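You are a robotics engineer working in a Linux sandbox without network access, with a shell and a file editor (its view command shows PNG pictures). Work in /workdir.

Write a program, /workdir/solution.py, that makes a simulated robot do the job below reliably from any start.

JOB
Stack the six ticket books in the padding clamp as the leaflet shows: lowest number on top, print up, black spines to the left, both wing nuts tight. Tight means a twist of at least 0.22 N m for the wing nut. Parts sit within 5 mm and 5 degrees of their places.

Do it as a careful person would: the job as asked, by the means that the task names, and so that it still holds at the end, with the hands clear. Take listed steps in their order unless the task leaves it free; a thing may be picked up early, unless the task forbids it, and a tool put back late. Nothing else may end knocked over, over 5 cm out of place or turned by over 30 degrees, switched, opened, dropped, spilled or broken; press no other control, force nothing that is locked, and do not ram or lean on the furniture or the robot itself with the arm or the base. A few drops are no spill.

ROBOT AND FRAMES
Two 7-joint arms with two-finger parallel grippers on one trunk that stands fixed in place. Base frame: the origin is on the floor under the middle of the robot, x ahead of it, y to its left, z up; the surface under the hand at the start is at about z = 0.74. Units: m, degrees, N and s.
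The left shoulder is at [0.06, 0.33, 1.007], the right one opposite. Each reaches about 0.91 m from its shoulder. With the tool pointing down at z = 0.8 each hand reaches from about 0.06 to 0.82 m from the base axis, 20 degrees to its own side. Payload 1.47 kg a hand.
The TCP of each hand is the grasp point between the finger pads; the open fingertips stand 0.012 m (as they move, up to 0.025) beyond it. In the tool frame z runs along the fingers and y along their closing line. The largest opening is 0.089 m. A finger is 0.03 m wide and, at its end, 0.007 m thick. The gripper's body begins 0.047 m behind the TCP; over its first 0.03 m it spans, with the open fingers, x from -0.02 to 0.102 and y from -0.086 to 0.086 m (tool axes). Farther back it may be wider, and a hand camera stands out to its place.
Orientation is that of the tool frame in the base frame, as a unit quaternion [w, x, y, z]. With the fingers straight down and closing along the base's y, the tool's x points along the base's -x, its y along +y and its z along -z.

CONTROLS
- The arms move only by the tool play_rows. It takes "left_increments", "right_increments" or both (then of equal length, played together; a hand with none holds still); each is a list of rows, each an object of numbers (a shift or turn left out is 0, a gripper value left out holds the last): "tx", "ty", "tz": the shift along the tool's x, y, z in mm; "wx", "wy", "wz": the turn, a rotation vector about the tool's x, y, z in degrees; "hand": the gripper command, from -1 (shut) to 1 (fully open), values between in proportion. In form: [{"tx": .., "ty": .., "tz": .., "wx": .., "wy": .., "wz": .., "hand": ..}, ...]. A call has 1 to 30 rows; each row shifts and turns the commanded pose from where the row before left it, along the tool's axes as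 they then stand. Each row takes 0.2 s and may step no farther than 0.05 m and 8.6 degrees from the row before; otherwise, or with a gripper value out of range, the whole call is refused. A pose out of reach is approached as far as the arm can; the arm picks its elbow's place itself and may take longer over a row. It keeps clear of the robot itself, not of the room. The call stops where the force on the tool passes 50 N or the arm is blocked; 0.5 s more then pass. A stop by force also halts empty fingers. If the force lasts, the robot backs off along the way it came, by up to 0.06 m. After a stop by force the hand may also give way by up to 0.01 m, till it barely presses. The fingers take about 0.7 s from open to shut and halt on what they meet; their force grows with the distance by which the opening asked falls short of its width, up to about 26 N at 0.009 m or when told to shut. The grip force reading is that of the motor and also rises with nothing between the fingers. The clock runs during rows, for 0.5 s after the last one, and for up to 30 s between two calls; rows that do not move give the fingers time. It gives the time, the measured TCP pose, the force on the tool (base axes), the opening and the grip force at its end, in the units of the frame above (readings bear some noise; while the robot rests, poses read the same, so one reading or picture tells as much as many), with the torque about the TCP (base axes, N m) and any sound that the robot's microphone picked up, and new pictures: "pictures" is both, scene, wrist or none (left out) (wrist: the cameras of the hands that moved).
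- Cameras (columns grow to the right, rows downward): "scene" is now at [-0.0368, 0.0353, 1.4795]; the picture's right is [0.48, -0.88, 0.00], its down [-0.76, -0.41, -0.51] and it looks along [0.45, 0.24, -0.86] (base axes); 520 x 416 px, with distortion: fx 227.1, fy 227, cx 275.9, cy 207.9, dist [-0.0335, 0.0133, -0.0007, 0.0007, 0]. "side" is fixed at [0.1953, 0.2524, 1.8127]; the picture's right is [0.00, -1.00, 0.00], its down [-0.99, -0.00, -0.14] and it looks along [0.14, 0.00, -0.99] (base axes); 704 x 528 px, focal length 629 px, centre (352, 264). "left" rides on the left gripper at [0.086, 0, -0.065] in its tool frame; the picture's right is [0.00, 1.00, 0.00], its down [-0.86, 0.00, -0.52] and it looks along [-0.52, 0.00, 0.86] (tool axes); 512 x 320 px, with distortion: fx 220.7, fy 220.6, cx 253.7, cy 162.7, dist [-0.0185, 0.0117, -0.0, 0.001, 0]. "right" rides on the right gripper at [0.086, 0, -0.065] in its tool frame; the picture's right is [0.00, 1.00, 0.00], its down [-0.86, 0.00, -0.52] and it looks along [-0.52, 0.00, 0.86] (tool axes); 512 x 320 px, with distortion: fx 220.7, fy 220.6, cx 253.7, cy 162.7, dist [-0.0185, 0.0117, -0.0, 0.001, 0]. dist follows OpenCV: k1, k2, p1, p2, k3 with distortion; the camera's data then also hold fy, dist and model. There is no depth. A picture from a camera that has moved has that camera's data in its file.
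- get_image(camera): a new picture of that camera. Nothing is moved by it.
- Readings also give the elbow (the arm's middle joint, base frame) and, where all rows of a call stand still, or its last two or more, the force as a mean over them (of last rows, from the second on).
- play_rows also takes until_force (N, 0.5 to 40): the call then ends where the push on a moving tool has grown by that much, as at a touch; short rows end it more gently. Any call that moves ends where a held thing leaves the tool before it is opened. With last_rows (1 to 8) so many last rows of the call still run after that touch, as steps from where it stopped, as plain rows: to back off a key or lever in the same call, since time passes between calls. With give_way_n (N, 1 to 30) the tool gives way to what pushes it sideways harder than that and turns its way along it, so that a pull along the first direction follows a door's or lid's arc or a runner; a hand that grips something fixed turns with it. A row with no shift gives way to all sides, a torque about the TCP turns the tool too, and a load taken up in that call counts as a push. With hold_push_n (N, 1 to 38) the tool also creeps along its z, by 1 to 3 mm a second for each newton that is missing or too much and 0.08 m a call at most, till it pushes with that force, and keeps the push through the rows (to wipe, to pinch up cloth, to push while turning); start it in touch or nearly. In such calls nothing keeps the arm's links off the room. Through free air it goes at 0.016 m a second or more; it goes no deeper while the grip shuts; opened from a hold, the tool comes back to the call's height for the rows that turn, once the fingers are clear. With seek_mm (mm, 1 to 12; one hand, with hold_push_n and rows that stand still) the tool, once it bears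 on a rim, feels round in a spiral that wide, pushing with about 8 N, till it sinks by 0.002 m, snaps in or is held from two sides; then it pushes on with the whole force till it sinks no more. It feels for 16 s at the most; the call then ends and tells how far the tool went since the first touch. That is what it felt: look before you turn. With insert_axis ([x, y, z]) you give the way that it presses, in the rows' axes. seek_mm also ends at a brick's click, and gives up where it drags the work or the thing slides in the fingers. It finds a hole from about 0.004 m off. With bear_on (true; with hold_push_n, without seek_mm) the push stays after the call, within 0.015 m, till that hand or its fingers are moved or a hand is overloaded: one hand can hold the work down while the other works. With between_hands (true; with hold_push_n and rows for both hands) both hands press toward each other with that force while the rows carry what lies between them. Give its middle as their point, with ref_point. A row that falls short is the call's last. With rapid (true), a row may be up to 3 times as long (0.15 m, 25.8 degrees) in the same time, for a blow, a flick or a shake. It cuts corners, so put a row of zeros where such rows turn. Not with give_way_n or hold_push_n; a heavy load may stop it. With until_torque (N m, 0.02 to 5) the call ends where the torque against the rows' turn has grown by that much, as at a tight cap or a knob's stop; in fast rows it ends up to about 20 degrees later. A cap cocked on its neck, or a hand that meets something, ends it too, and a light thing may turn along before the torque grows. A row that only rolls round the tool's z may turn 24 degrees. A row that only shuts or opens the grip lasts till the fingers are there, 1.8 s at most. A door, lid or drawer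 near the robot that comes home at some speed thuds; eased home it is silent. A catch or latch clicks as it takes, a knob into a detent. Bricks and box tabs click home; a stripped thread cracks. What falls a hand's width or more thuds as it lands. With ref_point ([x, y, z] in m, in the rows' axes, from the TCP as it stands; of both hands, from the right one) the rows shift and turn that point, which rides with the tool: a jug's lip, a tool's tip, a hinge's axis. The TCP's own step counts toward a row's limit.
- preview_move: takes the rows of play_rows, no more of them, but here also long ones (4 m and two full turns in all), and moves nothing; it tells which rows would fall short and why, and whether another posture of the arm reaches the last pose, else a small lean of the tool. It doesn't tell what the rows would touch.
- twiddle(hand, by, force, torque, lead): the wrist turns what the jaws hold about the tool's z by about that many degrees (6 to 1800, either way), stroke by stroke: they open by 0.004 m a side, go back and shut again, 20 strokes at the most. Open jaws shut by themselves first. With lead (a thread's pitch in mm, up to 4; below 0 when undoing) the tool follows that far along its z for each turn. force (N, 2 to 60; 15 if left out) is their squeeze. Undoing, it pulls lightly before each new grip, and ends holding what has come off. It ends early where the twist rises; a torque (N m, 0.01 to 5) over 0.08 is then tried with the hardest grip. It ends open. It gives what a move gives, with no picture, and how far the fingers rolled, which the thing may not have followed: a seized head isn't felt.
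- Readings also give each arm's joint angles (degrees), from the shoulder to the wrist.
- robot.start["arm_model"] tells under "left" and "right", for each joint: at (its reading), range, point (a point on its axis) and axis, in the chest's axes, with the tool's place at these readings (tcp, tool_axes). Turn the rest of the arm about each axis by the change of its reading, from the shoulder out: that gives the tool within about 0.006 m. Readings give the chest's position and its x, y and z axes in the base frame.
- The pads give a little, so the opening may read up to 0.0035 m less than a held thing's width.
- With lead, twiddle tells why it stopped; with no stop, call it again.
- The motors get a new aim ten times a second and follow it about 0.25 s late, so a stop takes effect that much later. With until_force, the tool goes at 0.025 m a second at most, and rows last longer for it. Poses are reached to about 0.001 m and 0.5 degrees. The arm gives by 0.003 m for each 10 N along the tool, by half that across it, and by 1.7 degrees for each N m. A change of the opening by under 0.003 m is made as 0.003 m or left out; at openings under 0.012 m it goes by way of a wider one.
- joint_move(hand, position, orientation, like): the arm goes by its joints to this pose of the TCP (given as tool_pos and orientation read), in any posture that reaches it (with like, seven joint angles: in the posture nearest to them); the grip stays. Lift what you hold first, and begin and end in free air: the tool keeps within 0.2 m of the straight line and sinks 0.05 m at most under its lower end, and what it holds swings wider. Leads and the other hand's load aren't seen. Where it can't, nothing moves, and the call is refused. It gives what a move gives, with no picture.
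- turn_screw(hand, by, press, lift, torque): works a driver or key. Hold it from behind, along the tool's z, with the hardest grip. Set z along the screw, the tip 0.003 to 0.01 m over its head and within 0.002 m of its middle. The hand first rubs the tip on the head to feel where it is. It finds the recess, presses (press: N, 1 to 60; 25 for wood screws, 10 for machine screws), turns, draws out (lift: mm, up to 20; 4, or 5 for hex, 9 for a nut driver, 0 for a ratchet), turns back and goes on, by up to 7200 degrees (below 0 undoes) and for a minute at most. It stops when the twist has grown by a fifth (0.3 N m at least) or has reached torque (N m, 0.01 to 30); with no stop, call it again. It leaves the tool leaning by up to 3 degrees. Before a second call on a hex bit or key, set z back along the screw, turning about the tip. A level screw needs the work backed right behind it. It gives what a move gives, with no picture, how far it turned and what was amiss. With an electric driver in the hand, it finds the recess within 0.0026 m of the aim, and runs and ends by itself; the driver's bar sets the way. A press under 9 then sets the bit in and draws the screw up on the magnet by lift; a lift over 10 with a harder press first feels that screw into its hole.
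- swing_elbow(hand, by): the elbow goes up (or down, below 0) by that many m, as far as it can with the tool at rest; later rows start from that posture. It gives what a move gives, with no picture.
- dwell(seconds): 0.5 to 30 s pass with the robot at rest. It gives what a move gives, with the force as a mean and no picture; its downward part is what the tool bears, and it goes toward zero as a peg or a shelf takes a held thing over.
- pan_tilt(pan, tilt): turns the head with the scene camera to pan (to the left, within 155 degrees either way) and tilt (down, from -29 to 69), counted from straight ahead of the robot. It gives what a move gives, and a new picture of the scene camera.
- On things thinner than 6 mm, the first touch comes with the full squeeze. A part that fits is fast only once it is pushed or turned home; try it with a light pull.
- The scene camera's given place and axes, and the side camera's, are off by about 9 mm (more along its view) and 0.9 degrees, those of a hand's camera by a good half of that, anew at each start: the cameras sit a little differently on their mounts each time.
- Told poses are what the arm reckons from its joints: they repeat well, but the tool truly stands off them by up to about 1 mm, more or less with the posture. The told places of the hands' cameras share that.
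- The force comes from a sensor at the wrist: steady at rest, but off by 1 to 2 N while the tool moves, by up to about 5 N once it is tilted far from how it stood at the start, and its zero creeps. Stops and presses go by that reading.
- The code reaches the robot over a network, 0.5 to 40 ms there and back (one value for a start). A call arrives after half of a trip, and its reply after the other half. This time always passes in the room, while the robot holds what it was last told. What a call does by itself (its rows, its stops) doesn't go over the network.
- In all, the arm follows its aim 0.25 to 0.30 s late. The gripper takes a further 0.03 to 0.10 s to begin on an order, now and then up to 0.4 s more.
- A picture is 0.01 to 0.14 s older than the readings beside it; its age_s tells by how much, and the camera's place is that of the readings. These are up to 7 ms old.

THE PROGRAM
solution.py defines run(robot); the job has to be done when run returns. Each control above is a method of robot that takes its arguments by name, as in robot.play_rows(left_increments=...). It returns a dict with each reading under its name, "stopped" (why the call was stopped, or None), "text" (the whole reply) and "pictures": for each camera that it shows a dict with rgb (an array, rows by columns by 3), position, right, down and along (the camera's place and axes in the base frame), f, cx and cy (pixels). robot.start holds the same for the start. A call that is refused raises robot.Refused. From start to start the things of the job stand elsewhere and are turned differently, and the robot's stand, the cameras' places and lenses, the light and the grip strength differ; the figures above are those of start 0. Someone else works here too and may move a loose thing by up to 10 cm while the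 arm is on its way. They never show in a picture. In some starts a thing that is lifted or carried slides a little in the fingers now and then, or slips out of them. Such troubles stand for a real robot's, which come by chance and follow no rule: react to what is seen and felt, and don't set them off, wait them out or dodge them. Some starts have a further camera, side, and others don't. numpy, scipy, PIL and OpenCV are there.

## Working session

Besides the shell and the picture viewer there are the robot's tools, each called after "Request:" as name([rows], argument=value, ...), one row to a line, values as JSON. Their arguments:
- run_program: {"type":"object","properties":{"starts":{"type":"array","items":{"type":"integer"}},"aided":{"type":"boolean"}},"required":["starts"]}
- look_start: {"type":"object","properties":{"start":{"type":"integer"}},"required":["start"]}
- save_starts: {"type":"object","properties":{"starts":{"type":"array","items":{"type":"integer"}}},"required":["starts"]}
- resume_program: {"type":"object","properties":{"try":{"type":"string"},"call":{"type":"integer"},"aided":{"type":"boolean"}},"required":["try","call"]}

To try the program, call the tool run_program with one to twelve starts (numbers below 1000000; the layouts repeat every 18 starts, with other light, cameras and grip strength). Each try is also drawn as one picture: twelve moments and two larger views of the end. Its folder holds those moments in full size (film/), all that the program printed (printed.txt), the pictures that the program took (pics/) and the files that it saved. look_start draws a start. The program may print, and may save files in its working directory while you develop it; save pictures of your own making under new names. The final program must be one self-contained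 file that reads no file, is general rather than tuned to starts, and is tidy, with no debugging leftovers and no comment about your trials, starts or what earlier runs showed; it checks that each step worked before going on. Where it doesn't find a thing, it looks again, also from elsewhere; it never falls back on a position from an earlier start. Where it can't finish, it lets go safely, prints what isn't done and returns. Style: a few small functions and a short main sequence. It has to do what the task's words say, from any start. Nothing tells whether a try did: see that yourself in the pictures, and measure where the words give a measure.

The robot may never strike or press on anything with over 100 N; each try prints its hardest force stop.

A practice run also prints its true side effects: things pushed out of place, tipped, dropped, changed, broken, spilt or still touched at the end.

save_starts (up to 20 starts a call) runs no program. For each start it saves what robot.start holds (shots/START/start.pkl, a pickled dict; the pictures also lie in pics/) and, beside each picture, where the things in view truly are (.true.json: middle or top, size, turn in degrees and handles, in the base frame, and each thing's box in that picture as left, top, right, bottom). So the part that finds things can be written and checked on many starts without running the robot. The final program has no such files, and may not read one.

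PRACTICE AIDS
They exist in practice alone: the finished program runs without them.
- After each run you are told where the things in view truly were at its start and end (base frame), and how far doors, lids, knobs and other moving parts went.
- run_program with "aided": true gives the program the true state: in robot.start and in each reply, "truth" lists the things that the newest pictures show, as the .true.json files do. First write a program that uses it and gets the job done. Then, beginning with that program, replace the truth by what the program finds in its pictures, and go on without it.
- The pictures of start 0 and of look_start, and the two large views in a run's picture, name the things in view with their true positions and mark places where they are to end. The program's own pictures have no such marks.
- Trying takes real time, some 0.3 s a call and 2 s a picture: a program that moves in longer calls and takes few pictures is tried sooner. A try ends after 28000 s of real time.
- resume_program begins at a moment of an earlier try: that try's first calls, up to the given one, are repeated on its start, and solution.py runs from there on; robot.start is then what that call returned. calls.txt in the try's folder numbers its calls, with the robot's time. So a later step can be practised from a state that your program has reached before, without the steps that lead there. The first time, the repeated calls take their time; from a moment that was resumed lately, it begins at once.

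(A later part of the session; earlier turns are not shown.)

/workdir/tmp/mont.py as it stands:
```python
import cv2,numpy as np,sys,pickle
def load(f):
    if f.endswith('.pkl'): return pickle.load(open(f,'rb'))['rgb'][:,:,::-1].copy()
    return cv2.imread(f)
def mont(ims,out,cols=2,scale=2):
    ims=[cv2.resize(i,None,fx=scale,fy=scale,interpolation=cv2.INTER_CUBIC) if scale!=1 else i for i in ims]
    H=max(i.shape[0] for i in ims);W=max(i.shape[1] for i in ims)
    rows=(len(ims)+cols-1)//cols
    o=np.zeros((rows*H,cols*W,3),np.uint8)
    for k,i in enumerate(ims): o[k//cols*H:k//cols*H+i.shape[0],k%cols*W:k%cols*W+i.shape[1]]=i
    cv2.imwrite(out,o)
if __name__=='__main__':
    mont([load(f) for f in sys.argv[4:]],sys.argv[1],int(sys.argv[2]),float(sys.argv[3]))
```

Request:
run_program(starts=[12,13,14,15,16,17], aided=true)

```text
start 12: the program ran to its end; ended at 45 s after 21 calls; force stops 0; side effects: none; picture: runs/008_start12/film.png
truly, at the start (base frame, m): corner guide middle [0.523, 0.097, 0.819], turned -90.0 degrees; corner guide middle [0.523, 0.027, 0.819], turned -90.0 degrees; orange ticket book middle [0.294, 0.53, 0.76], turned -90.0 degrees; blue ticket book middle [0.372, 0.05, 0.76], turned -90.0 degrees; green ticket book middle [0.451, 0.53, 0.76], turned -90.0 degrees; pink ticket book middle [0.372, 0.53, 0.76], turned -90.0 degrees; yellow ticket book middle [0.294, 0.05, 0.76], turned -90.0 degrees; white ticket book middle [0.53, 0.53, 0.76], turned -90.0 degrees; pressing board middle [0.526, -0.062, 0.758], turned 153.0 degrees; pressing board middle [0.47, 0.29, 0.758], turned -90.0 degrees; top bar middle [0.531, 0.29, 0.758], turned -90.0 degrees; steel collar middle [0.554, 0.648, 0.756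], turned 147.0 degrees; steel collar middle [0.27, 0.183, 0.756], turned -58.0 degrees; wing nut middle [0.352, 0.634, 0.763], turned 68.0 degrees; wing nut middle [0.315, -0.082, 0.763], turned -97.0 degrees; padding clamp base middle [0.367, 0.29, 0.839], turned -90.0 degrees
truly, at the end (base frame, m): corner guide middle [0.523, 0.097, 0.819], turned -90.0 degrees; corner guide middle [0.523, 0.027, 0.819], turned -90.0 degrees; orange ticket book middle [0.294, 0.53, 0.76], turned -90.0 degrees; blue ticket book middle [0.372, 0.05, 0.76], turned -90.0 degrees; green ticket book middle [0.451, 0.53, 0.76], turned -90.0 degrees; pink ticket book middle [0.372, 0.53, 0.76], turned -90.0 degrees; yellow ticket book middle [0.294, 0.05, 0.76], turned -90.0 degrees; white ticket book middle [0.53, 0.53, 0.76], turned -90.0 degrees; pressing board middle [0.526, -0.062, 0.758], turned 153.0 degrees; pressing board middle [0.47, 0.29, 0.758], turned -90.0 degrees; top bar middle [0.531, 0.29, 0.758], turned -90.0 degrees; steel collar middle [0.554, 0.648, 0.756], turned 147.0 degrees; steel collar middle [0.27, 0.183, 0.756], turned -58.0 degrees; wing nut middle [0.352, 0.634, 0.763], turned 68.0 degrees; wing nut middle [0.315, -0.082, 0.763], turned -97.0 degrees; padding clamp base middle [0.367, 0.29, 0.839], turned -90.0 degrees

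start 13: the program ran to its end; ended at 46 s after 21 calls; force stops 0; side effects: none; picture: runs/008_start13/film.png
truly, at the start (base frame, m): corner guide middle [0.572, 0.098, 0.819], turned -90.0 degrees; corner guide middle [0.572, 0.028, 0.819], turned -90.0 degrees; orange ticket book middle [0.344, 0.53, 0.76], turned -90.0 degrees; blue ticket book middle [0.474, 0.075, 0.76], turned -9.0 degrees; green ticket book middle [0.501, 0.53, 0.76], turned -90.0 degrees; pink ticket book middle [0.422, 0.53, 0.76], turned -90.0 degrees; yellow ticket book middle [0.344, 0.05, 0.76], turned -90.0 degrees; white ticket book middle [0.58, 0.53, 0.76], turned -90.0 degrees; pressing board middle [0.579, -0.088, 0.758], turned 165.0 degrees; pressing board middle [0.52, 0.29, 0.758], turned -90.0 degrees; top bar middle [0.581, 0.29, 0.758], turned -90.0 degrees; steel collar middle [0.615, 0.635, 0.756], turned -136.0 degrees; steel collar middle [0.329, -0.072, 0.756], turned 83.0 degrees; wing nut middle [0.414, 0.658, 0.763], turned -154.0 degrees; wing nut middle [0.423, -0.079, 0.763], turned 77.0 degrees; padding clamp base middle [0.417, 0.29, 0.839], turned -90.0 degrees
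truly, at the end (base frame, m): corner guide middle [0.572, 0.098, 0.819], turned -90.0 degrees; corner guide middle [0.572, 0.028, 0.819], turned -90.0 degrees; orange ticket book middle [0.344, 0.53, 0.76], turned -90.0 degrees; blue ticket book middle [0.474, 0.075, 0.76], turned -9.0 degrees; green ticket book middle [0.501, 0.53, 0.76], turned -90.0 degrees; pink ticket book middle [0.422, 0.53, 0.76], turned -90.0 degrees; yellow ticket book middle [0.344, 0.05, 0.76], turned -90.0 degrees; white ticket book middle [0.58, 0.53, 0.76], turned -90.0 degrees; pressing board middle [0.579, -0.088, 0.758], turned 165.0 degrees; pressing board middle [0.52, 0.29, 0.758], turned -90.0 degrees; top bar middle [0.581, 0.29, 0.758], turned -90.0 degrees; steel collar middle [0.615, 0.635, 0.756], turned -136.0 degrees; steel collar middle [0.329, -0.072, 0.756], turned 83.0 degrees; wing nut middle [0.414, 0.658, 0.763], turned -154.0 degrees; wing nut middle [0.423, -0.079, 0.763], turned 77.0 degrees; padding clamp base middle [0.417, 0.29, 0.839], turned -90.0 degrees

start 14: the program ran to its end; ended at 45 s after 21 calls; force stops 0; side effects: none; picture: runs/008_start14/film.png
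truly, at the start (base frame, m): corner guide middle [0.623, -0.003, 0.819], turned -90.0 degrees; corner guide middle [0.623, -0.073, 0.819], turned -90.0 degrees; orange ticket book middle [0.359, 0.318, 0.76], turned -91.0 degrees; blue ticket book middle [0.472, -0.05, 0.76], turned -90.0 degrees; green ticket book middle [0.551, 0.43, 0.76], turned -90.0 degrees; pink ticket book middle [0.472, 0.43, 0.76], turned -90.0 degrees; yellow ticket book middle [0.394, -0.05, 0.76], turned -90.0 degrees; white ticket book middle [0.63, 0.43, 0.76], turned -90.0 degrees; pressing board middle [0.55, -0.039, 0.758], turned 95.0 degrees; pressing board middle [0.577, 0.234, 0.758], turned -91.0 degrees; top bar middle [0.631, 0.19, 0.758], turned -90.0 degrees; steel collar middle [0.611, 0.567, 0.756], turned 172.0 degrees; steel collar middle [0.362, 0.087, 0.756], turned -69.0 degrees; wing nut middle [0.398, 0.452, 0.763], turned 35.0 degrees; wing nut middle [0.551, -0.172, 0.763], turned -43.0 degrees; padding clamp base middle [0.467, 0.19, 0.839], turned -90.0 degrees
truly, at the end (base frame, m): corner guide middle [0.623, -0.003, 0.819], turned -90.0 degrees; corner guide middle [0.623, -0.073, 0.819], turned -90.0 degrees; orange ticket book middle [0.359, 0.318, 0.76], turned -91.0 degrees; blue ticket book middle [0.472, -0.05, 0.76], turned -90.0 degrees; green ticket book middle [0.551, 0.43, 0.76], turned -90.0 degrees; pink ticket book middle [0.472, 0.43, 0.76], turned -90.0 degrees; yellow ticket book middle [0.394, -0.05, 0.76], turned -90.0 degrees; white ticket book middle [0.63, 0.43, 0.76], turned -90.0 degrees; pressing board middle [0.55, -0.039, 0.758], turned 95.0 degrees; pressing board middle [0.577, 0.234, 0.758], turned -91.0 degrees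; top bar middle [0.631, 0.19, 0.758], turned -90.0 degrees; steel collar middle [0.611, 0.567, 0.756], turned 172.0 degrees; steel collar middle [0.362, 0.087, 0.756], turned -69.0 degrees; wing nut middle [0.398, 0.452, 0.763], turned 35.0 degrees; wing nut middle [0.551, -0.172, 0.763], turned -43.0 degrees

start 15: the program ran to its end; ended at 44 s after 21 calls; force stops 0; side effects: none; picture: runs/008_start15/film.png
truly, at the start (base frame, m): corner guide middle [0.573, -0.002, 0.819], turned -90.0 degrees; corner guide middle [0.573, -0.072, 0.819], turned -90.0 degrees; orange ticket book middle [0.344, 0.43, 0.76], turned -90.0 degrees; blue ticket book middle [0.422, -0.05, 0.76], turned -90.0 degrees; green ticket book middle [0.501, 0.43, 0.76], turned -90.0 degrees; pink ticket book middle [0.422, 0.43, 0.76], turned -90.0 degrees; yellow ticket book middle [0.344, -0.05, 0.76], turned -90.0 degrees; white ticket book middle [0.58, 0.43, 0.76], turned -90.0 degrees; pressing board middle [0.501, -0.05, 0.758], turned -90.0 degrees; pressing board middle [0.52, 0.19, 0.758], turned -90.0 degrees; top bar middle [0.581, 0.19, 0.758], turned -90.0 degrees; steel collar middle [0.578, 0.545, 0.756], turned 100.0 degrees; steel collar middle [0.496, -0.191, 0.756], turned 44.0 degrees; wing nut middle [0.471, 0.589, 0.751], turned -10.0 degrees; wing nut middle [0.362, -0.156, 0.763], turned -153.0 degrees; padding clamp base middle [0.417, 0.19, 0.839], turned -90.0 degrees
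truly, at the end (base frame, m): corner guide middle [0.573, -0.002, 0.819], turned -90.0 degrees; corner guide middle [0.573, -0.072, 0.819], turned -90.0 degrees; orange ticket book middle [0.344, 0.43, 0.76], turned -90.0 degrees; blue ticket book middle [0.422, -0.05, 0.76], turned -90.0 degrees; green ticket book middle [0.501, 0.43, 0.76], turned -90.0 degrees; pink ticket book middle [0.422, 0.43, 0.76], turned -90.0 degrees; yellow ticket book middle [0.344, -0.05, 0.76], turned -90.0 degrees; white ticket book middle [0.58, 0.43, 0.76], turned -90.0 degrees; pressing board middle [0.501, -0.05, 0.758], turned -90.0 degrees; pressing board middle [0.52, 0.19, 0.758], turned -90.0 degrees; top bar middle [0.581, 0.19, 0.758], turned -90.0 degrees; steel collar middle [0.578, 0.545, 0.756], turned 100.0 degrees; steel collar middle [0.496, -0.191, 0.756], turned 44.0 degrees; wing nut middle [0.471, 0.589, 0.751], turned -10.0 degrees; wing nut middle [0.362, -0.156, 0.763], turned -153.0 degrees

start 16: the program ran to its end; ended at 45 s after 21 calls; force stops 0; side effects: none; picture: runs/008_start16/film.png
truly, at the start (base frame, m): corner guide middle [0.522, 0.048, 0.819], turned -90.0 degrees; corner guide middle [0.523, -0.022, 0.819], turned -90.0 degrees; orange ticket book middle [0.294, 0.48, 0.76], turned -90.0 degrees; blue ticket book middle [0.372, 0.0, 0.76], turned -90.0 degrees; green ticket book middle [0.451, 0.48, 0.76], turned -90.0 degrees; pink ticket book middle [0.372, 0.48, 0.76], turned -90.0 degrees; yellow ticket book middle [0.294, 0.0, 0.76], turned -90.0 degrees; white ticket book middle [0.537, 0.533, 0.76], turned -85.0 degrees; pressing board middle [0.451, 0.0, 0.758], turned -90.0 degrees; pressing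 board middle [0.47, 0.24, 0.758], turned -90.0 degrees; top bar middle [0.531, 0.24, 0.758], turned -90.0 degrees; steel collar middle [0.432, 0.598, 0.756], turned -90.0 degrees; steel collar middle [0.286, -0.121, 0.756], turned -23.0 degrees; wing nut middle [0.389, 0.588, 0.763], turned -62.0 degrees; wing nut middle [0.447, -0.104, 0.763], turned -41.0 degrees; padding clamp base middle [0.367, 0.24, 0.839], turned -90.0 degrees
truly, at the end (base frame, m): corner guide middle [0.522, 0.048, 0.819], turned -90.0 degrees; corner guide middle [0.523, -0.022, 0.819], turned -90.0 degrees; orange ticket book middle [0.294, 0.48, 0.76], turned -90.0 degrees; blue ticket book middle [0.372, 0.0, 0.76], turned -90.0 degrees; green ticket book middle [0.451, 0.48, 0.76], turned -90.0 degrees; pink ticket book middle [0.372, 0.48, 0.76], turned -90.0 degrees; yellow ticket book middle [0.294, 0.0, 0.76], turned -90.0 degrees; white ticket book middle [0.537, 0.533, 0.76], turned -85.0 degrees; pressing board middle [0.451, 0.0, 0.758], turned -90.0 degrees; pressing board middle [0.47, 0.24, 0.758], turned -90.0 degrees; top bar middle [0.531, 0.24, 0.758], turned -90.0 degrees; steel collar middle [0.432, 0.598, 0.756], turned -90.0 degrees; steel collar middle [0.286, -0.121, 0.756], turned -23.0 degrees; wing nut middle [0.389, 0.588, 0.763], turned -62.0 degrees; wing nut middle [0.447, -0.104, 0.763], turned -41.0 degrees; padding clamp base middle [0.367, 0.24, 0.839], turned -90.0 degrees

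start 17: the program ran to its end; ended at 43 s after 21 calls; force stops 0; side effects: none; picture: runs/008_start17/film.png
truly, at the start (base frame, m): corner guide middle [0.573, -0.103, 0.819], turned -90.0 degrees; corner guide middle [0.573, -0.173, 0.819], turned -90.0 degrees; orange ticket book middle [0.303, 0.262, 0.759], turned -95.0 degrees; blue ticket book middle [0.423, -0.132, 0.76], turned 82.0 degrees; green ticket book middle [0.501, 0.33, 0.76], turned -90.0 degrees; pink ticket book middle [0.393, 0.312, 0.76], turned -101.0 degrees; yellow ticket book middle [0.344, -0.15, 0.76], turned -90.0 degrees; white ticket book middle [0.58, 0.33, 0.76], turned -90.0 degrees; pressing board middle [0.501, -0.15, 0.758], turned -90.0 degrees; pressing board middle [0.52, 0.09, 0.758], turned -90.0 degrees; top bar middle [0.581, 0.09, 0.758], turned -90.0 degrees; steel collar middle [0.497, 0.475, 0.756], turned -173.0 degrees; steel collar middle [0.451, -0.294, 0.756], turned -87.0 degrees; wing nut middle [0.368, 0.502, 0.749], turned -11.0 degrees; wing nut middle [0.385, -0.321, 0.748], turned 6.0 degrees; padding clamp base middle [0.417, 0.09, 0.839], turned -90.0 degrees
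truly, at the end (base frame, m): corner guide middle [0.573, -0.103, 0.819], turned -90.0 degrees; corner guide middle [0.573, -0.173, 0.819], turned -90.0 degrees; orange ticket book middle [0.303, 0.262, 0.759], turned -95.0 degrees; blue ticket book middle [0.423, -0.132, 0.76], turned 82.0 degrees; green ticket book middle [0.501, 0.33, 0.76], turned -90.0 degrees; pink ticket book middle [0.393, 0.312, 0.76], turned -101.0 degrees; yellow ticket book middle [0.344, -0.15, 0.76], turned -90.0 degrees; white ticket book middle [0.58, 0.33, 0.76], turned -90.0 degrees; pressing board middle [0.501, -0.15, 0.758], turned -90.0 degrees; pressing board middle [0.52, 0.09, 0.758], turned -90.0 degrees; top bar middle [0.581, 0.09, 0.758], turned -90.0 degrees; steel collar middle [0.497, 0.475, 0.756], turned -173.0 degrees; steel collar middle [0.451, -0.294, 0.756], turned -87.0 degrees; wing nut middle [0.368, 0.502, 0.749], turned -11.0 degrees; wing nut middle [0.385, -0.321, 0.748], turned 6.0 degrees
```

```bash
cd /workdir; python3 - <<'E'
import sys; sys.path.insert(0,'tmp')
from mont import *
import glob
ims=[]
for s in (6,10,17):
    V=pickle.load(open(glob.glob(f'runs/00[78]_start{s}/views.pkl')[0],'rb'))
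    ims+=[V[i]['pic']['rgb'][:,:,::-1] for i in (0,3,7)]
mont(ims,'tmp/a.png',3,1)
E
```

```text
(no output)
```

View /workdir/tmp/a.png

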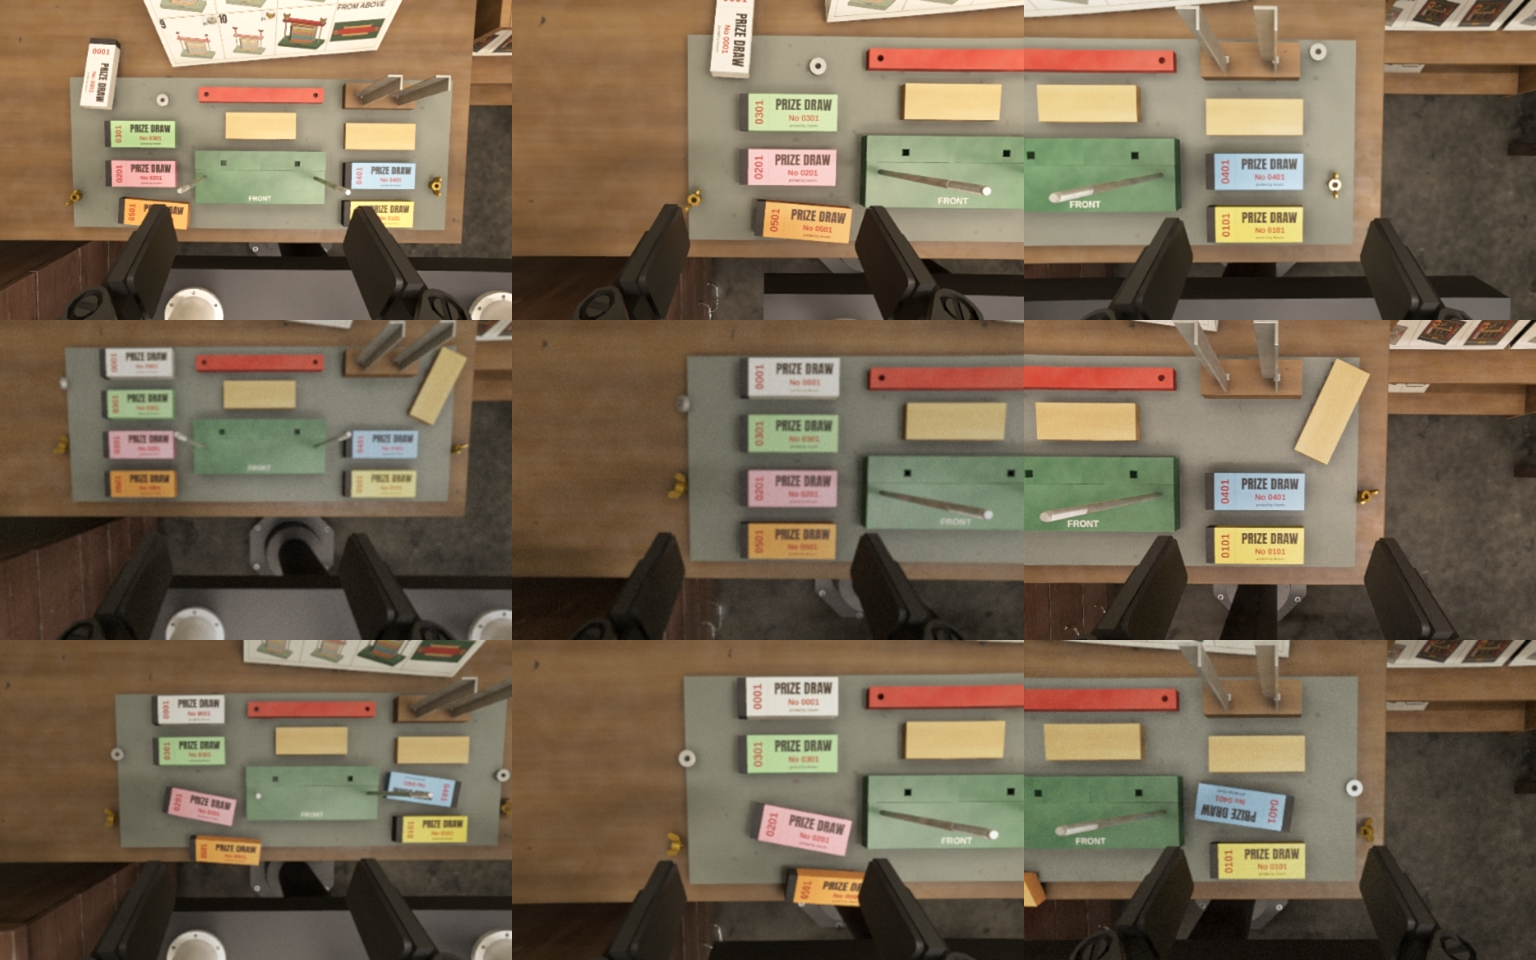

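```bash
cd /workdir && cat src/a_core.py && cat body.py && ls . tmp runs
```

```text
import itertools

import cv2
import numpy as np
from scipy.spatial.transform import Rotation

UP = np.array([0.0, 0.0, 1.0])
CAMERA_PLACE = np.array([0.086, 0.0, -0.065])
CAMERA_AXES = Rotation.from_euler("ZX", [90, -31.15], degrees=True).as_matrix()


def turn(axis, degrees):
    return Rotation.from_rotvec(np.multiply(axis, degrees), degrees=True).as_matrix()


def rotvec(R):
    return Rotation.from_matrix(R).as_rotvec(degrees=True)


def wrap(degrees, period=360):
    return (degrees + period / 2) % period - period / 2


def heading(v):
    return np.degrees(np.arctan2(v[1], v[0]))


def swing(a, b):
    """The shortest rotation that takes the unit vector a to b."""
    axis = np.cross(a, b)
    return turn(axis / (np.linalg.norm(axis) + 1e-12), np.degrees(np.arccos(np.clip(a @ b, -1, 1))))


def pose(p=(0, 0, 0), R=np.eye(3)):
    T = np.eye(4)
    T[:3, :3], T[:3, 3] = R, p
    return T


def shifted(T, v):
    return pose(T[:3, 3] + v, T[:3, :3])


def apply(T, points):
    return np.asarray(points) @ T[:3, :3].T + T[:3, 3]


def down(yaw, lean=0):
    """Tool axes: fingers down, the camera's side towards yaw, the fingers leaning that way by lean."""
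    return turn(UP, yaw) @ np.diag([1.0, -1.0, -1.0]) @ turn([0, 1, 0], lean)


def yaw_and_lean(R):
    lean = swing(-UP, R[:, 2])
    return heading(lean.T @ R[:, 0]), rotvec(lean)


class View:
    """A hand camera's picture, placed by the tool's pose and the camera's measured mount."""

    def __init__(self, picture, tcp, arm):
        self.rgb, self.arm, self.opening = picture["rgb"], arm, arm.width
        self.K = np.array([[picture["f"], 0, picture["cx"]], [0, picture["fy"], picture["cy"]], [0, 0, 1]])
        self.dist = np.array(picture["dist"], float)
        axes = np.c_[picture["right"], picture["down"], picture["along"]] @ CAMERA_AXES.T
        self.tool = pose(tcp, Rotation.from_matrix(axes).as_matrix())


class Arm:
    """One arm. It keeps track of the commanded pose, since rows count from there."""

    def __init__(self, robot, side):
        self.robot, self.side, self.reading = robot, side, robot.start
        self.shoulder = np.add(robot.start["chest position"], robot.start["arm_model"][side]["point"][0])
        self.mount = pose(CAMERA_PLACE, CAMERA_AXES)
        self.aim = self.pose
        roll = self.get("joint angles")[6] * (1 if side == "left" else -1)
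        about = self.bearing(self.aim) + roll
        self.yaw = about + wrap(yaw_and_lean(self.aim[:3, :3])[0] - about)

    def get(self, name):
        return self.reading[f"{self.side}_{name}"]

    @property
    def pose(self):
        return pose(self.get("tool_pos"), Rotation.from_quat(self.get("orientation"), scalar_first=True).as_matrix())

    @property
    def width(self):
        return self.get("width")

    def bearing(self, T):
        return heading(apply(T, [0, 0, -0.25]) - self.shoulder)

    def play(self, rows, **options):
        for first in range(0, len(rows), 30):
            self.reading = self.robot.play_rows(**{f"{self.side}_increments": rows[first:first + 30]}, **options)
            if self.reading["stopped"]:
                return False
        return True

    def rows_to(self, T, step):
        yaw, lean = yaw_and_lean(T[:3, :3])
        yaw = self.bearing(T) + wrap(yaw - self.bearing(T))
        start, yaw0, lean0 = self.aim[:3, 3], self.yaw, yaw_and_lean(self.aim[:3, :3])[1]
        angle = abs(yaw - yaw0) + np.linalg.norm(lean - lean0)
        count = int(max(np.linalg.norm(T[:3, 3] - start) / step, angle / 8)) + 1
        rows = []
        for s in np.arange(1, count + 1) / count:
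            self.yaw = yaw0 + s * (yaw - yaw0)
            after = pose(start + s * (T[:3, 3] - start), turn(lean0 + s * (lean - lean0), 1) @ down(self.yaw))
            change = np.linalg.inv(self.aim) @ after
            values = np.r_[change[:3, 3] * 1000, rotvec(change[:3, :3])]
            rows.append(dict(zip(("tx", "ty", "tz", "wx", "wy", "wz"), values.tolist())))
            self.aim = after
        return rows

    def move(self, *poses, step=0.04, opening=None, **options):
        """Goes through the poses; False if the move was stopped."""
        rows = [row for T in poses for row in self.rows_to(T, step)]
        if opening is not None:
            rows[0]["hand"] = opening / 0.0445 - 1
        done = self.play(rows + [{}], **options)
        error = np.linalg.inv(self.aim) @ self.pose
        share = 0.5 if done else 1.0
        self.aim = self.aim @ pose(share * error[:3, 3], turn(rotvec(error[:3, :3]), share))
        self.yaw += wrap(yaw_and_lean(self.aim[:3, :3])[0] - self.yaw)
        return done

    def look(self):
        picture = self.robot.get_image(camera=self.side)["pictures"][self.side]
        return View(picture, self.get("tool_pos"), self)


def vantage(target, yaw, lean, distance):
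    """The tool pose from which the camera sees target a little above the picture's middle."""
    R = down(yaw, lean)
    sight = R @ CAMERA_AXES @ [0, -0.1, 1]
    return pose(target - distance * sight - R @ CAMERA_PLACE, R)
import pickle
def run(robot):
    L,R=Arm(robot,'left'),Arm(robot,'right'); out=[]
    def snap(a,tag):
        r=robot.get_image(camera=a.side)
        out.append(dict(tag=tag,side=a.side,pic=r['pictures'][a.side],tcp=a.get('tool_pos'),width=a.width,truth=r['truth']))
        return r['truth']
    R.move(pose([0.28,-0.42,1.05],down(0)))
    L.move(vantage(np.array([0.44,0.2,0.75]),0,28,0.45)); T=snap(L,'over')
    b=[t for t in T if t['name']=='top bar'][0]['centre']; c=np.array([b[0]-0.164+0.045,b[1],0.752])
    for a,s in((L,1),(R,-1)):
        for k,(dy,yaw,lean,d) in enumerate([(0.0,-50*s,10,0.33),(0.14,-90*s,5,0.34),(0.27,0,28,0.33),(0.14,80*s,10,0.33)]):
            T=vantage(c+[0,s*dy,0],yaw if a is L else (yaw if k else 50),lean,d)
            a.move(T); snap(a,f's{k}')
        a.move(pose([0.28,s*0.52,1.05],down(0)))
    pickle.dump(out,open('views.pkl','wb'))
.:
body.py
lib0.py
pics
runs
shots
solution.py
src
start0
tmp

runs:
002_start7
003_start7
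004_start7
005_start5
006_start5
007_start0
007_start1
007_start10
007_start11
007_start2
007_start3
007_start4
007_start5
007_start6
007_start7
007_start8
007_start9
008_start12
008_start13
008_start14
008_start15
008_start16
008_start17

tmp:
a.png
b.png
c.png
cal5.pkl
geo.py
mont.py
side0.png
side1.png
side2.png
t1.py
t2.py
t3.py
tab.py
tab2.py
```

```bash
cd /workdir && cat tmp/geo.py tmp/tab.py tmp/mont.py && ls runs/007_start0 runs/005_start5 && cat shots/0/pics/000_scene.true.json | head -c 3000
```

```text
import numpy as np, cv2, pickle, itertools
from scipy.spatial.transform import Rotation as Rot
from scipy.optimize import least_squares
class Cam:
    def __init__(s,p,corr=np.zeros(6)):
        s.p=p; s.rgb=p['rgb']; s.K=np.array([[p['f'],0,p['cx']],[0,p.get('fy',p['f']),p['cy']],[0,0,1]]); s.d=np.array(p.get('dist',np.zeros(5)),float)
        s.M0=Rot.from_matrix(np.c_[p['right'],p['down'],p['along']]).as_matrix(); s.c0=np.array(p['position'],float); s.set(corr)
    def set(s,corr): s.c=s.c0+s.M0@corr[:3]; s.M=s.M0@Rot.from_rotvec(corr[3:]).as_matrix()
    def proj(s,P):
        Q=(np.asarray(P,float).reshape(-1,3)-s.c)@s.M
        return cv2.projectPoints(Q,np.zeros(3),np.zeros(3),s.K,s.d)[0][:,0]
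    def norm(s,uv):
        n=cv2.undistortPoints(np.asarray(uv,float).reshape(-1,1,2),s.K,s.d)[:,0]; n=np.c_[n,np.ones(len(n))]; return n/np.linalg.norm(n,axis=1)[:,None]
    def rays(s,uv): return s.norm(uv)@s.M.T
    def onz(s,uv,z):
        r=s.rays(uv); return s.c+r*((z-s.c[2])/r[:,2])[:,None]
    def ortho(s,z,x0,x1,y0,y1,res):
        X,Y=np.meshgrid(np.arange(x0,x1,res),np.arange(y0,y1,res),indexing='ij')
        uv=s.proj(np.c_[X.ravel(),Y.ravel(),np.full(X.size,z)]).reshape(*X.shape,2).astype(np.float32)
        return cv2.remap(s.rgb,uv[...,0],uv[...,1],cv2.INTER_CUBIC)
def matches(cams):
    sift=cv2.SIFT_create(contrastThreshold=0.02,enable_precise_upscale=True); F=[]
    for c in cams:
        k,d=sift.detectAndCompute(cv2.cvtColor(c.rgb,cv2.COLOR_RGB2GRAY),None); F.append((c.norm([q.pt for q in k]),d))
    out=[]
    for i,j in itertools.combinations(range(len(cams)),2):
        m=[(a.queryIdx,a.trainIdx) for a,b in cv2.BFMatcher().knnMatch(F[i][1],F[j][1],k=2) if a.distance<0.8*b.distance]
        if not m: continue
        m=np.array(m); a,b=F[i][0][m[:,0]],F[j][0][m[:,1]]
        e,P=gap(cams[i],cams[j],a,b); ok=(abs(e)<12)&(abs(P[:,2]-0.77)<0.06)
        if ok.sum()>5: out.append((i,j,a[ok],b[ok]))
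    return out
def gap(ci,cj,a,b):
    u=a@ci.M.T; v=b@cj.M.T; n=np.cross(u,v); nn=np.linalg.norm(n,axis=1); d=cj.c-ci.c
    s=np.einsum('ij,ij->i',np.cross(d,v),n)/nn**2; t=np.einsum('ij,ij->i',np.cross(d,u),n)/nn**2
    return (n@d)/nn/np.hypot(s,t)*220, ci.c+u*s[:,None]
def calib(cams,free=False,M=None):
    M=M or matches(cams); n=len(cams)
    def f(x):
        for k,c in enumerate(cams): c.set(x[:6]+(x[6+6*k:12+6*k] if free else 0))
        r=[gap(cams[i],cams[j],a,b)[0] for i,j,a,b in M]
        r.append(x[:6]/np.r_[[5e-3]*3,[1e-2]*3]*0.3)
        if free: r.append((x[6:].reshape(-1,6)/np.r_[[3e-4]*3,[6e-4]*3]).ravel()*0.3)
        return np.concatenate(r)
    x=np.zeros(6+6*n*free)
    for s in (3,0.4): 
        w=np.ones(len(f(x)))
        for it in range(4):
            r=f(x); w=1/np.sqrt(1+(r/s)**2); w[-(6+6*n*free):]=1
            x=least_squares(lambda x:f(x)*w,x,x_scale=1e-3,max_nfev=3).x
    r=f(x); return x,np.median(abs(r)),len(r)
def fingermask():
    m=np.full((320,512),255,np.uint8)
    cv2.fillPoly(m,[np.array([[135,195],[185,195],[185,320],[30,320]]),np.array([[328,195],[380,195],[485,320],[328,320]])],0)
    m[:4]=m[-4:]=0;m[:,:4]=m[:,-4:]=0
    return m
def lkmatches(cams,box,z=0.768,res=0.001):
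    x0,x1,y0,y1=box; O=[]
    for c in cams:
        X,Y=np.meshgrid(np.arange(x0,x1,res),np.arange(y0,y1,res),indexing='ij')
        uv=c.proj(np.c_[X.ravel(),Y.ravel(),np.full(X.size,z)]).reshape(*X.shape,2).astype(np.float32)
        g=cv2.remap(c.rgb[...,1].astype(np.float32),uv[...,0],uv[...,1],cv2.INTER_CUBIC,borderMode=cv2.BORDER_REPLICATE)
        g=np.log(np.maximum(g,0)+20); g=cv2.GaussianBlur(g,(0,0),1.0)-cv2.GaussianBlur(g,(0,0),12)
        m=cv2.erode(cv2.remap(fingermask(),uv[...,0],uv[...,1],cv2.INTER_NEAREST),np.ones((15,15),np.uint8))
        O.append((np.clip(128+120*g,0,255).astype(np.uint8),m))
    out=[]
    for i,j in itertools.combinations(range(len(cams)),2):
        a=cv2.goodFeaturesToTrack(O[i][0],150,0.05,8,mask=O[i][1]&O[j][1],blockSize=7)
        if a is None: continue
        k=dict(winSize=(15,15),maxLevel=3)
        b,s1,e=cv2.calcOpticalFlowPyrLK(O[i][0],O[j][0],a,None,**k); a2,s2,_=cv2.calcOpticalFlowPyrLK(O[j][0],O[i][0],b,None,**k)
        ok=(s1&s2).ravel().astype(bool)&(np.linalg.norm(a2-a,axis=2).ravel()<0.3)&(e.ravel()<10)
        if ok.sum()<5: continue
        def ray(c,q):
            P=np.c_[x0+q[:,0,1]*res,y0+q[:,0,0]*res,np.full(len(q),z)]; d=(P-c.c)@c.M; return d/np.linalg.norm(d,axis=1)[:,None]
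        out.append((i,j,ray(cams[i],a[ok]),ray(cams[j],b[ok])))
    return out
def gn(f,x,prior,scales=(5,3,2,1,1,0.5,0.5,0.3,0.3),sig=0.3):
    x=x.copy()
    for s in scales:
        r=f(x); J=np.array([(f(x+1e-6*e)-r)/1e-6 for e in np.eye(len(x))]).T
        w=1/(1+(r/s)**2)/sig**2; H=J.T@(J*w[:,None])+np.diag(prior**-2.)
        x=x-np.linalg.solve(H,J.T@(w*r)+x/prior**2)
    return x,np.sqrt(np.diag(np.linalg.inv(H)))
def calib(cams,free=False,M=None,dev=(5e-4,8e-4)):
    n=len(cams)
    def f(x):
        for k,c in enumerate(cams): c.set(x[:6]+(x[6+6*k:12+6*k] if free else 0))
        return np.concatenate([gap(cams[i],cams[j],a,b)[0] for i,j,a,b in M])
    prior=np.r_[[5e-3]*3,[1e-2]*3,np.tile(np.repeat(dev,3),n*free)]
    x,sd=gn(f,np.zeros(len(prior)),prior); r=f(x); calib.sd=sd[:6]
    return x,np.median(abs(r)),len(r)
import json,glob,pickle,sys
def truth(i):
    out=[]
    for f in sorted(glob.glob(f'shots/{i}/pics/*.true.json')):
        for t in json.load(open(f))['things']:
            if not any(o['name']==t['name'] and o['centre']==t['centre'] for o in out): out.append(t)
    return out
if __name__=='__main__':
  for i in map(int,sys.argv[1:]):
    s=pickle.load(open(f'shots/{i}/start.pkl','rb'))
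    print('==',i,s['left_tool_pos'],s['left_orientation'],s['right_tool_pos'],s['right_orientation'],s['chest position'],s['head pan, tilt'],list(s['pictures']))
    for t in sorted(truth(i),key=lambda t:t['name']):
        if t['name'] in('steel collar','wing nut','padding clamp base'):
            print('  ',t['name'][:12],t['centre'],t['yaw'],t['tilt'],t['foot_top_z'])
import cv2,numpy as np,sys,pickle
def load(f):
    if f.endswith('.pkl'): return pickle.load(open(f,'rb'))['rgb'][:,:,::-1].copy()
    return cv2.imread(f)
def mont(ims,out,cols=2,scale=2):
    ims=[cv2.resize(i,None,fx=scale,fy=scale,interpolation=cv2.INTER_CUBIC) if scale!=1 else i for i in ims]
    H=max(i.shape[0] for i in ims);W=max(i.shape[1] for i in ims)
    rows=(len(ims)+cols-1)//cols
    o=np.zeros((rows*H,cols*W,3),np.uint8)
    for k,i in enumerate(ims): o[k//cols*H:k//cols*H+i.shape[0],k%cols*W:k%cols*W+i.shape[1]]=i
    cv2.imwrite(out,o)
if __name__=='__main__':
    mont([load(f) for f in sys.argv[4:]],sys.argv[1],int(sys.argv[2]),float(sys.argv[3]))
runs/005_start5:
cal00.pkl
cal01.pkl
cal02.pkl
cal03.pkl
cal04.pkl
cal05.pkl
cal06.pkl
cal07.pkl
cal08.pkl
cal09.pkl
cal10.pkl
cal11.pkl
cal12.pkl
calls.txt
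film
film.png
fing-0.5.pkl
fing-1.pkl
fing0.5.pkl
fing0.pkl
fing1.pkl
grip0.pkl
grip1.pkl
grip2.pkl
grip3.pkl
grip4.pkl
grip5.pkl
nut00.pkl
nut01.pkl
nut02.pkl
nut03.pkl
nut04.pkl
nut05.pkl
nut06.pkl
nut07.pkl
nut08.pkl
pics
printed.txt
solution.py

runs/007_start0:
calls.txt
film
film.png
pics
printed.txt
solution.py
views.pkl
{"time_s": 0.0, "things": [{"name": "corner guide", "centre": [0.523, 0.047, 0.819], "size": [0.025, 0.025, 0.125], "yaw": -90.0, "tilt": 0, "foot_top_z": [0.757, 0.882], "box": [339, 166, 353, 191]}, {"name": "corner guide", "centre": [0.523, -0.023, 0.819], "size": [0.025, 0.025, 0.125], "yaw": -90.0, "tilt": 0, "foot_top_z": [0.757, 0.882], "box": [357, 173, 373, 198]}, {"name": "orange ticket book", "centre": [0.279, 0.569, 0.76], "size": [0.14, 0.052, 0.016], "yaw": -89.0, "tilt": 0, "foot_top_z": [0.752, 0.768], "box": [173, 173, 211, 198]}, {"name": "blue ticket book", "centre": [0.372, 0.0, 0.76], "size": [0.14, 0.052, 0.016], "yaw": -90.0, "tilt": 0, "foot_top_z": [0.752, 0.768], "box": [318, 211, 362, 243]}, {"name": "green ticket book", "centre": [0.451, 0.48, 0.76], "size": [0.14, 0.052, 0.016], "yaw": -90.0, "tilt": 0, "foot_top_z": [0.752, 0.768], "box": [217, 152, 253, 175]}, {"name": "pink ticket book", "centre": [0.372, 0.48, 0.76], "size": [0.14, 0.052, 0.016], "yaw": -90.0, "tilt": 0, "foot_top_z": [0.752, 0.768], "box": [206, 164, 243, 189]}, {"name": "yellow ticket book", "centre": [0.292, -0.021, 0.76], "size": [0.14, 0.052, 0.016], "yaw": 98.0, "tilt": 0, "foot_top_z": [0.752, 0.768], "box": [315, 235, 361, 264]}, {"name": "white ticket book", "centre": [0.53, 0.48, 0.76], "size": [0.14, 0.052, 0.016], "yaw": -90.0, "tilt": 0, "foot_top_z": [0.752, 0.768], "box": [228, 140, 262, 162]}, {"name": "pressing board", "centre": [0.451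, 0.0, 0.758], "size": [0.14, 0.052, 0.012], "yaw": -90.0, "tilt": 0, "foot_top_z": [0.752, 0.764], "box": [326, 197, 368, 224]}, {"name": "pressing board", "centre": [0.47, 0.24, 0.758], "size": [0.14, 0.052, 0.012], "yaw": -90.0, "tilt": 0, "foot_top_z": [0.752, 0.764], "box": [271, 170, 309, 194]}, {"name": "top bar", "centre": [0.531, 0.24, 0.758], "size": [0.248, 0.028, 0.012], "yaw": -90.0, "tilt": 0, "foot_top_z": [0.752, 0.764], "box": [267, 158, 326, 185]}, {"name": "steel collar", "centre": [0.512, 0.603, 0.756], "size": [0.024, 0.024, 0.008], "yaw": 109.0, "tilt": 0, "foot_top_z": [0.752, 0.76], "box": [216, 142, 222, 147]}, {"name": "steel collar", "centre": [0.25, 0.092, 0.751], "size": [0.024, 0.024, 0.008], "yaw": -55.0, "tilt": 45, "foot_top_z": [0.736, 0.766], "box": [297, 242, 305, 250]}, {"name": "wing nut", "centre": [0.414, 0.615, 0.763], "size": [0.04, 0.018, 0.021], "yaw": -146.0, "tilt": 0, "foot_top_z": [0.752, 0.773], "box": [201, 153, 206, 161]}, {"name": "wing nut", "centre": [0.473, -0.13, 0.763], "size": [0.04, 0.018, 0.021], "yaw": -13.0, "tilt": 0, "foot_top_z": [0.752, 0.773], "box": [381, 214, 388, 223]}, {"name": "padding clamp base", "centre": [0.367, 0.24, 0.839], "size": [0.256, 0.104, 0.173], "yaw": -90.0, "tilt": 0, "foot_top_z": [0.752, 0.925], "box": [240, 159, 315, 227]}]}
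```

View /workdir/start0/pics/000_side.png

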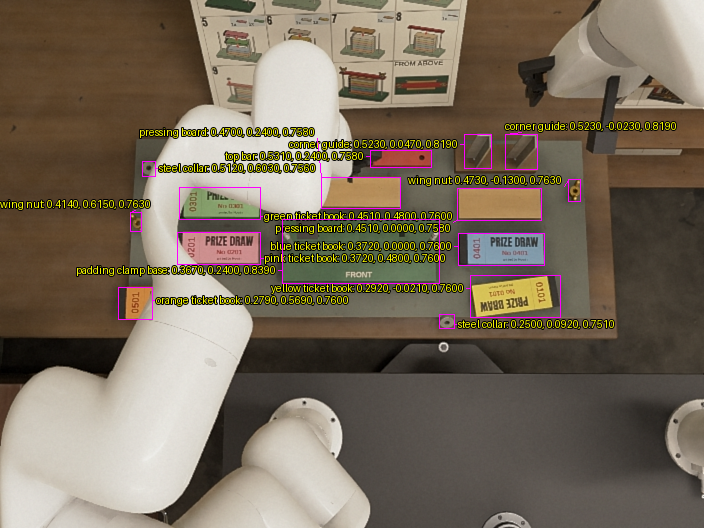

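```bash
cd /workdir && cat > tmp/sv.py <<'E'
import sys,pickle,glob
sys.path.insert(0,'tmp')
from mont import *
s=int(sys.argv[1]); V=pickle.load(open(glob.glob(f'runs/00[78]_start{s}/views.pkl')[0],'rb'))
idx=list(map(int,sys.argv[2:]))
mont([V[i]['pic']['rgb'][:,:,::-1] for i in idx],'tmp/a.png',2,1.5)
E
python tmp/sv.py 0 0 1 2 3; ls runs/003_start7 runs/004_start7
```

```text
runs/003_start7:
calls.txt
film
film.png
p001.pkl
p002.pkl
p003.pkl
p004.pkl
p005.pkl
p006.pkl
p007.pkl
p008.pkl
p009.pkl
p010.pkl
p011.pkl
p012.pkl
p013.pkl
p014.pkl
p015.pkl
p016.pkl
pics
printed.txt
solution.py

runs/004_start7:
calls.txt
film
film.png
p001.pkl
p002.pkl
p003.pkl
p004.pkl
p005.pkl
p006.pkl
p007.pkl
p008.pkl
p009.pkl
p010.pkl
p011.pkl
p012.pkl
p013.pkl
p014.pkl
pics
printed.txt
solution.py
```

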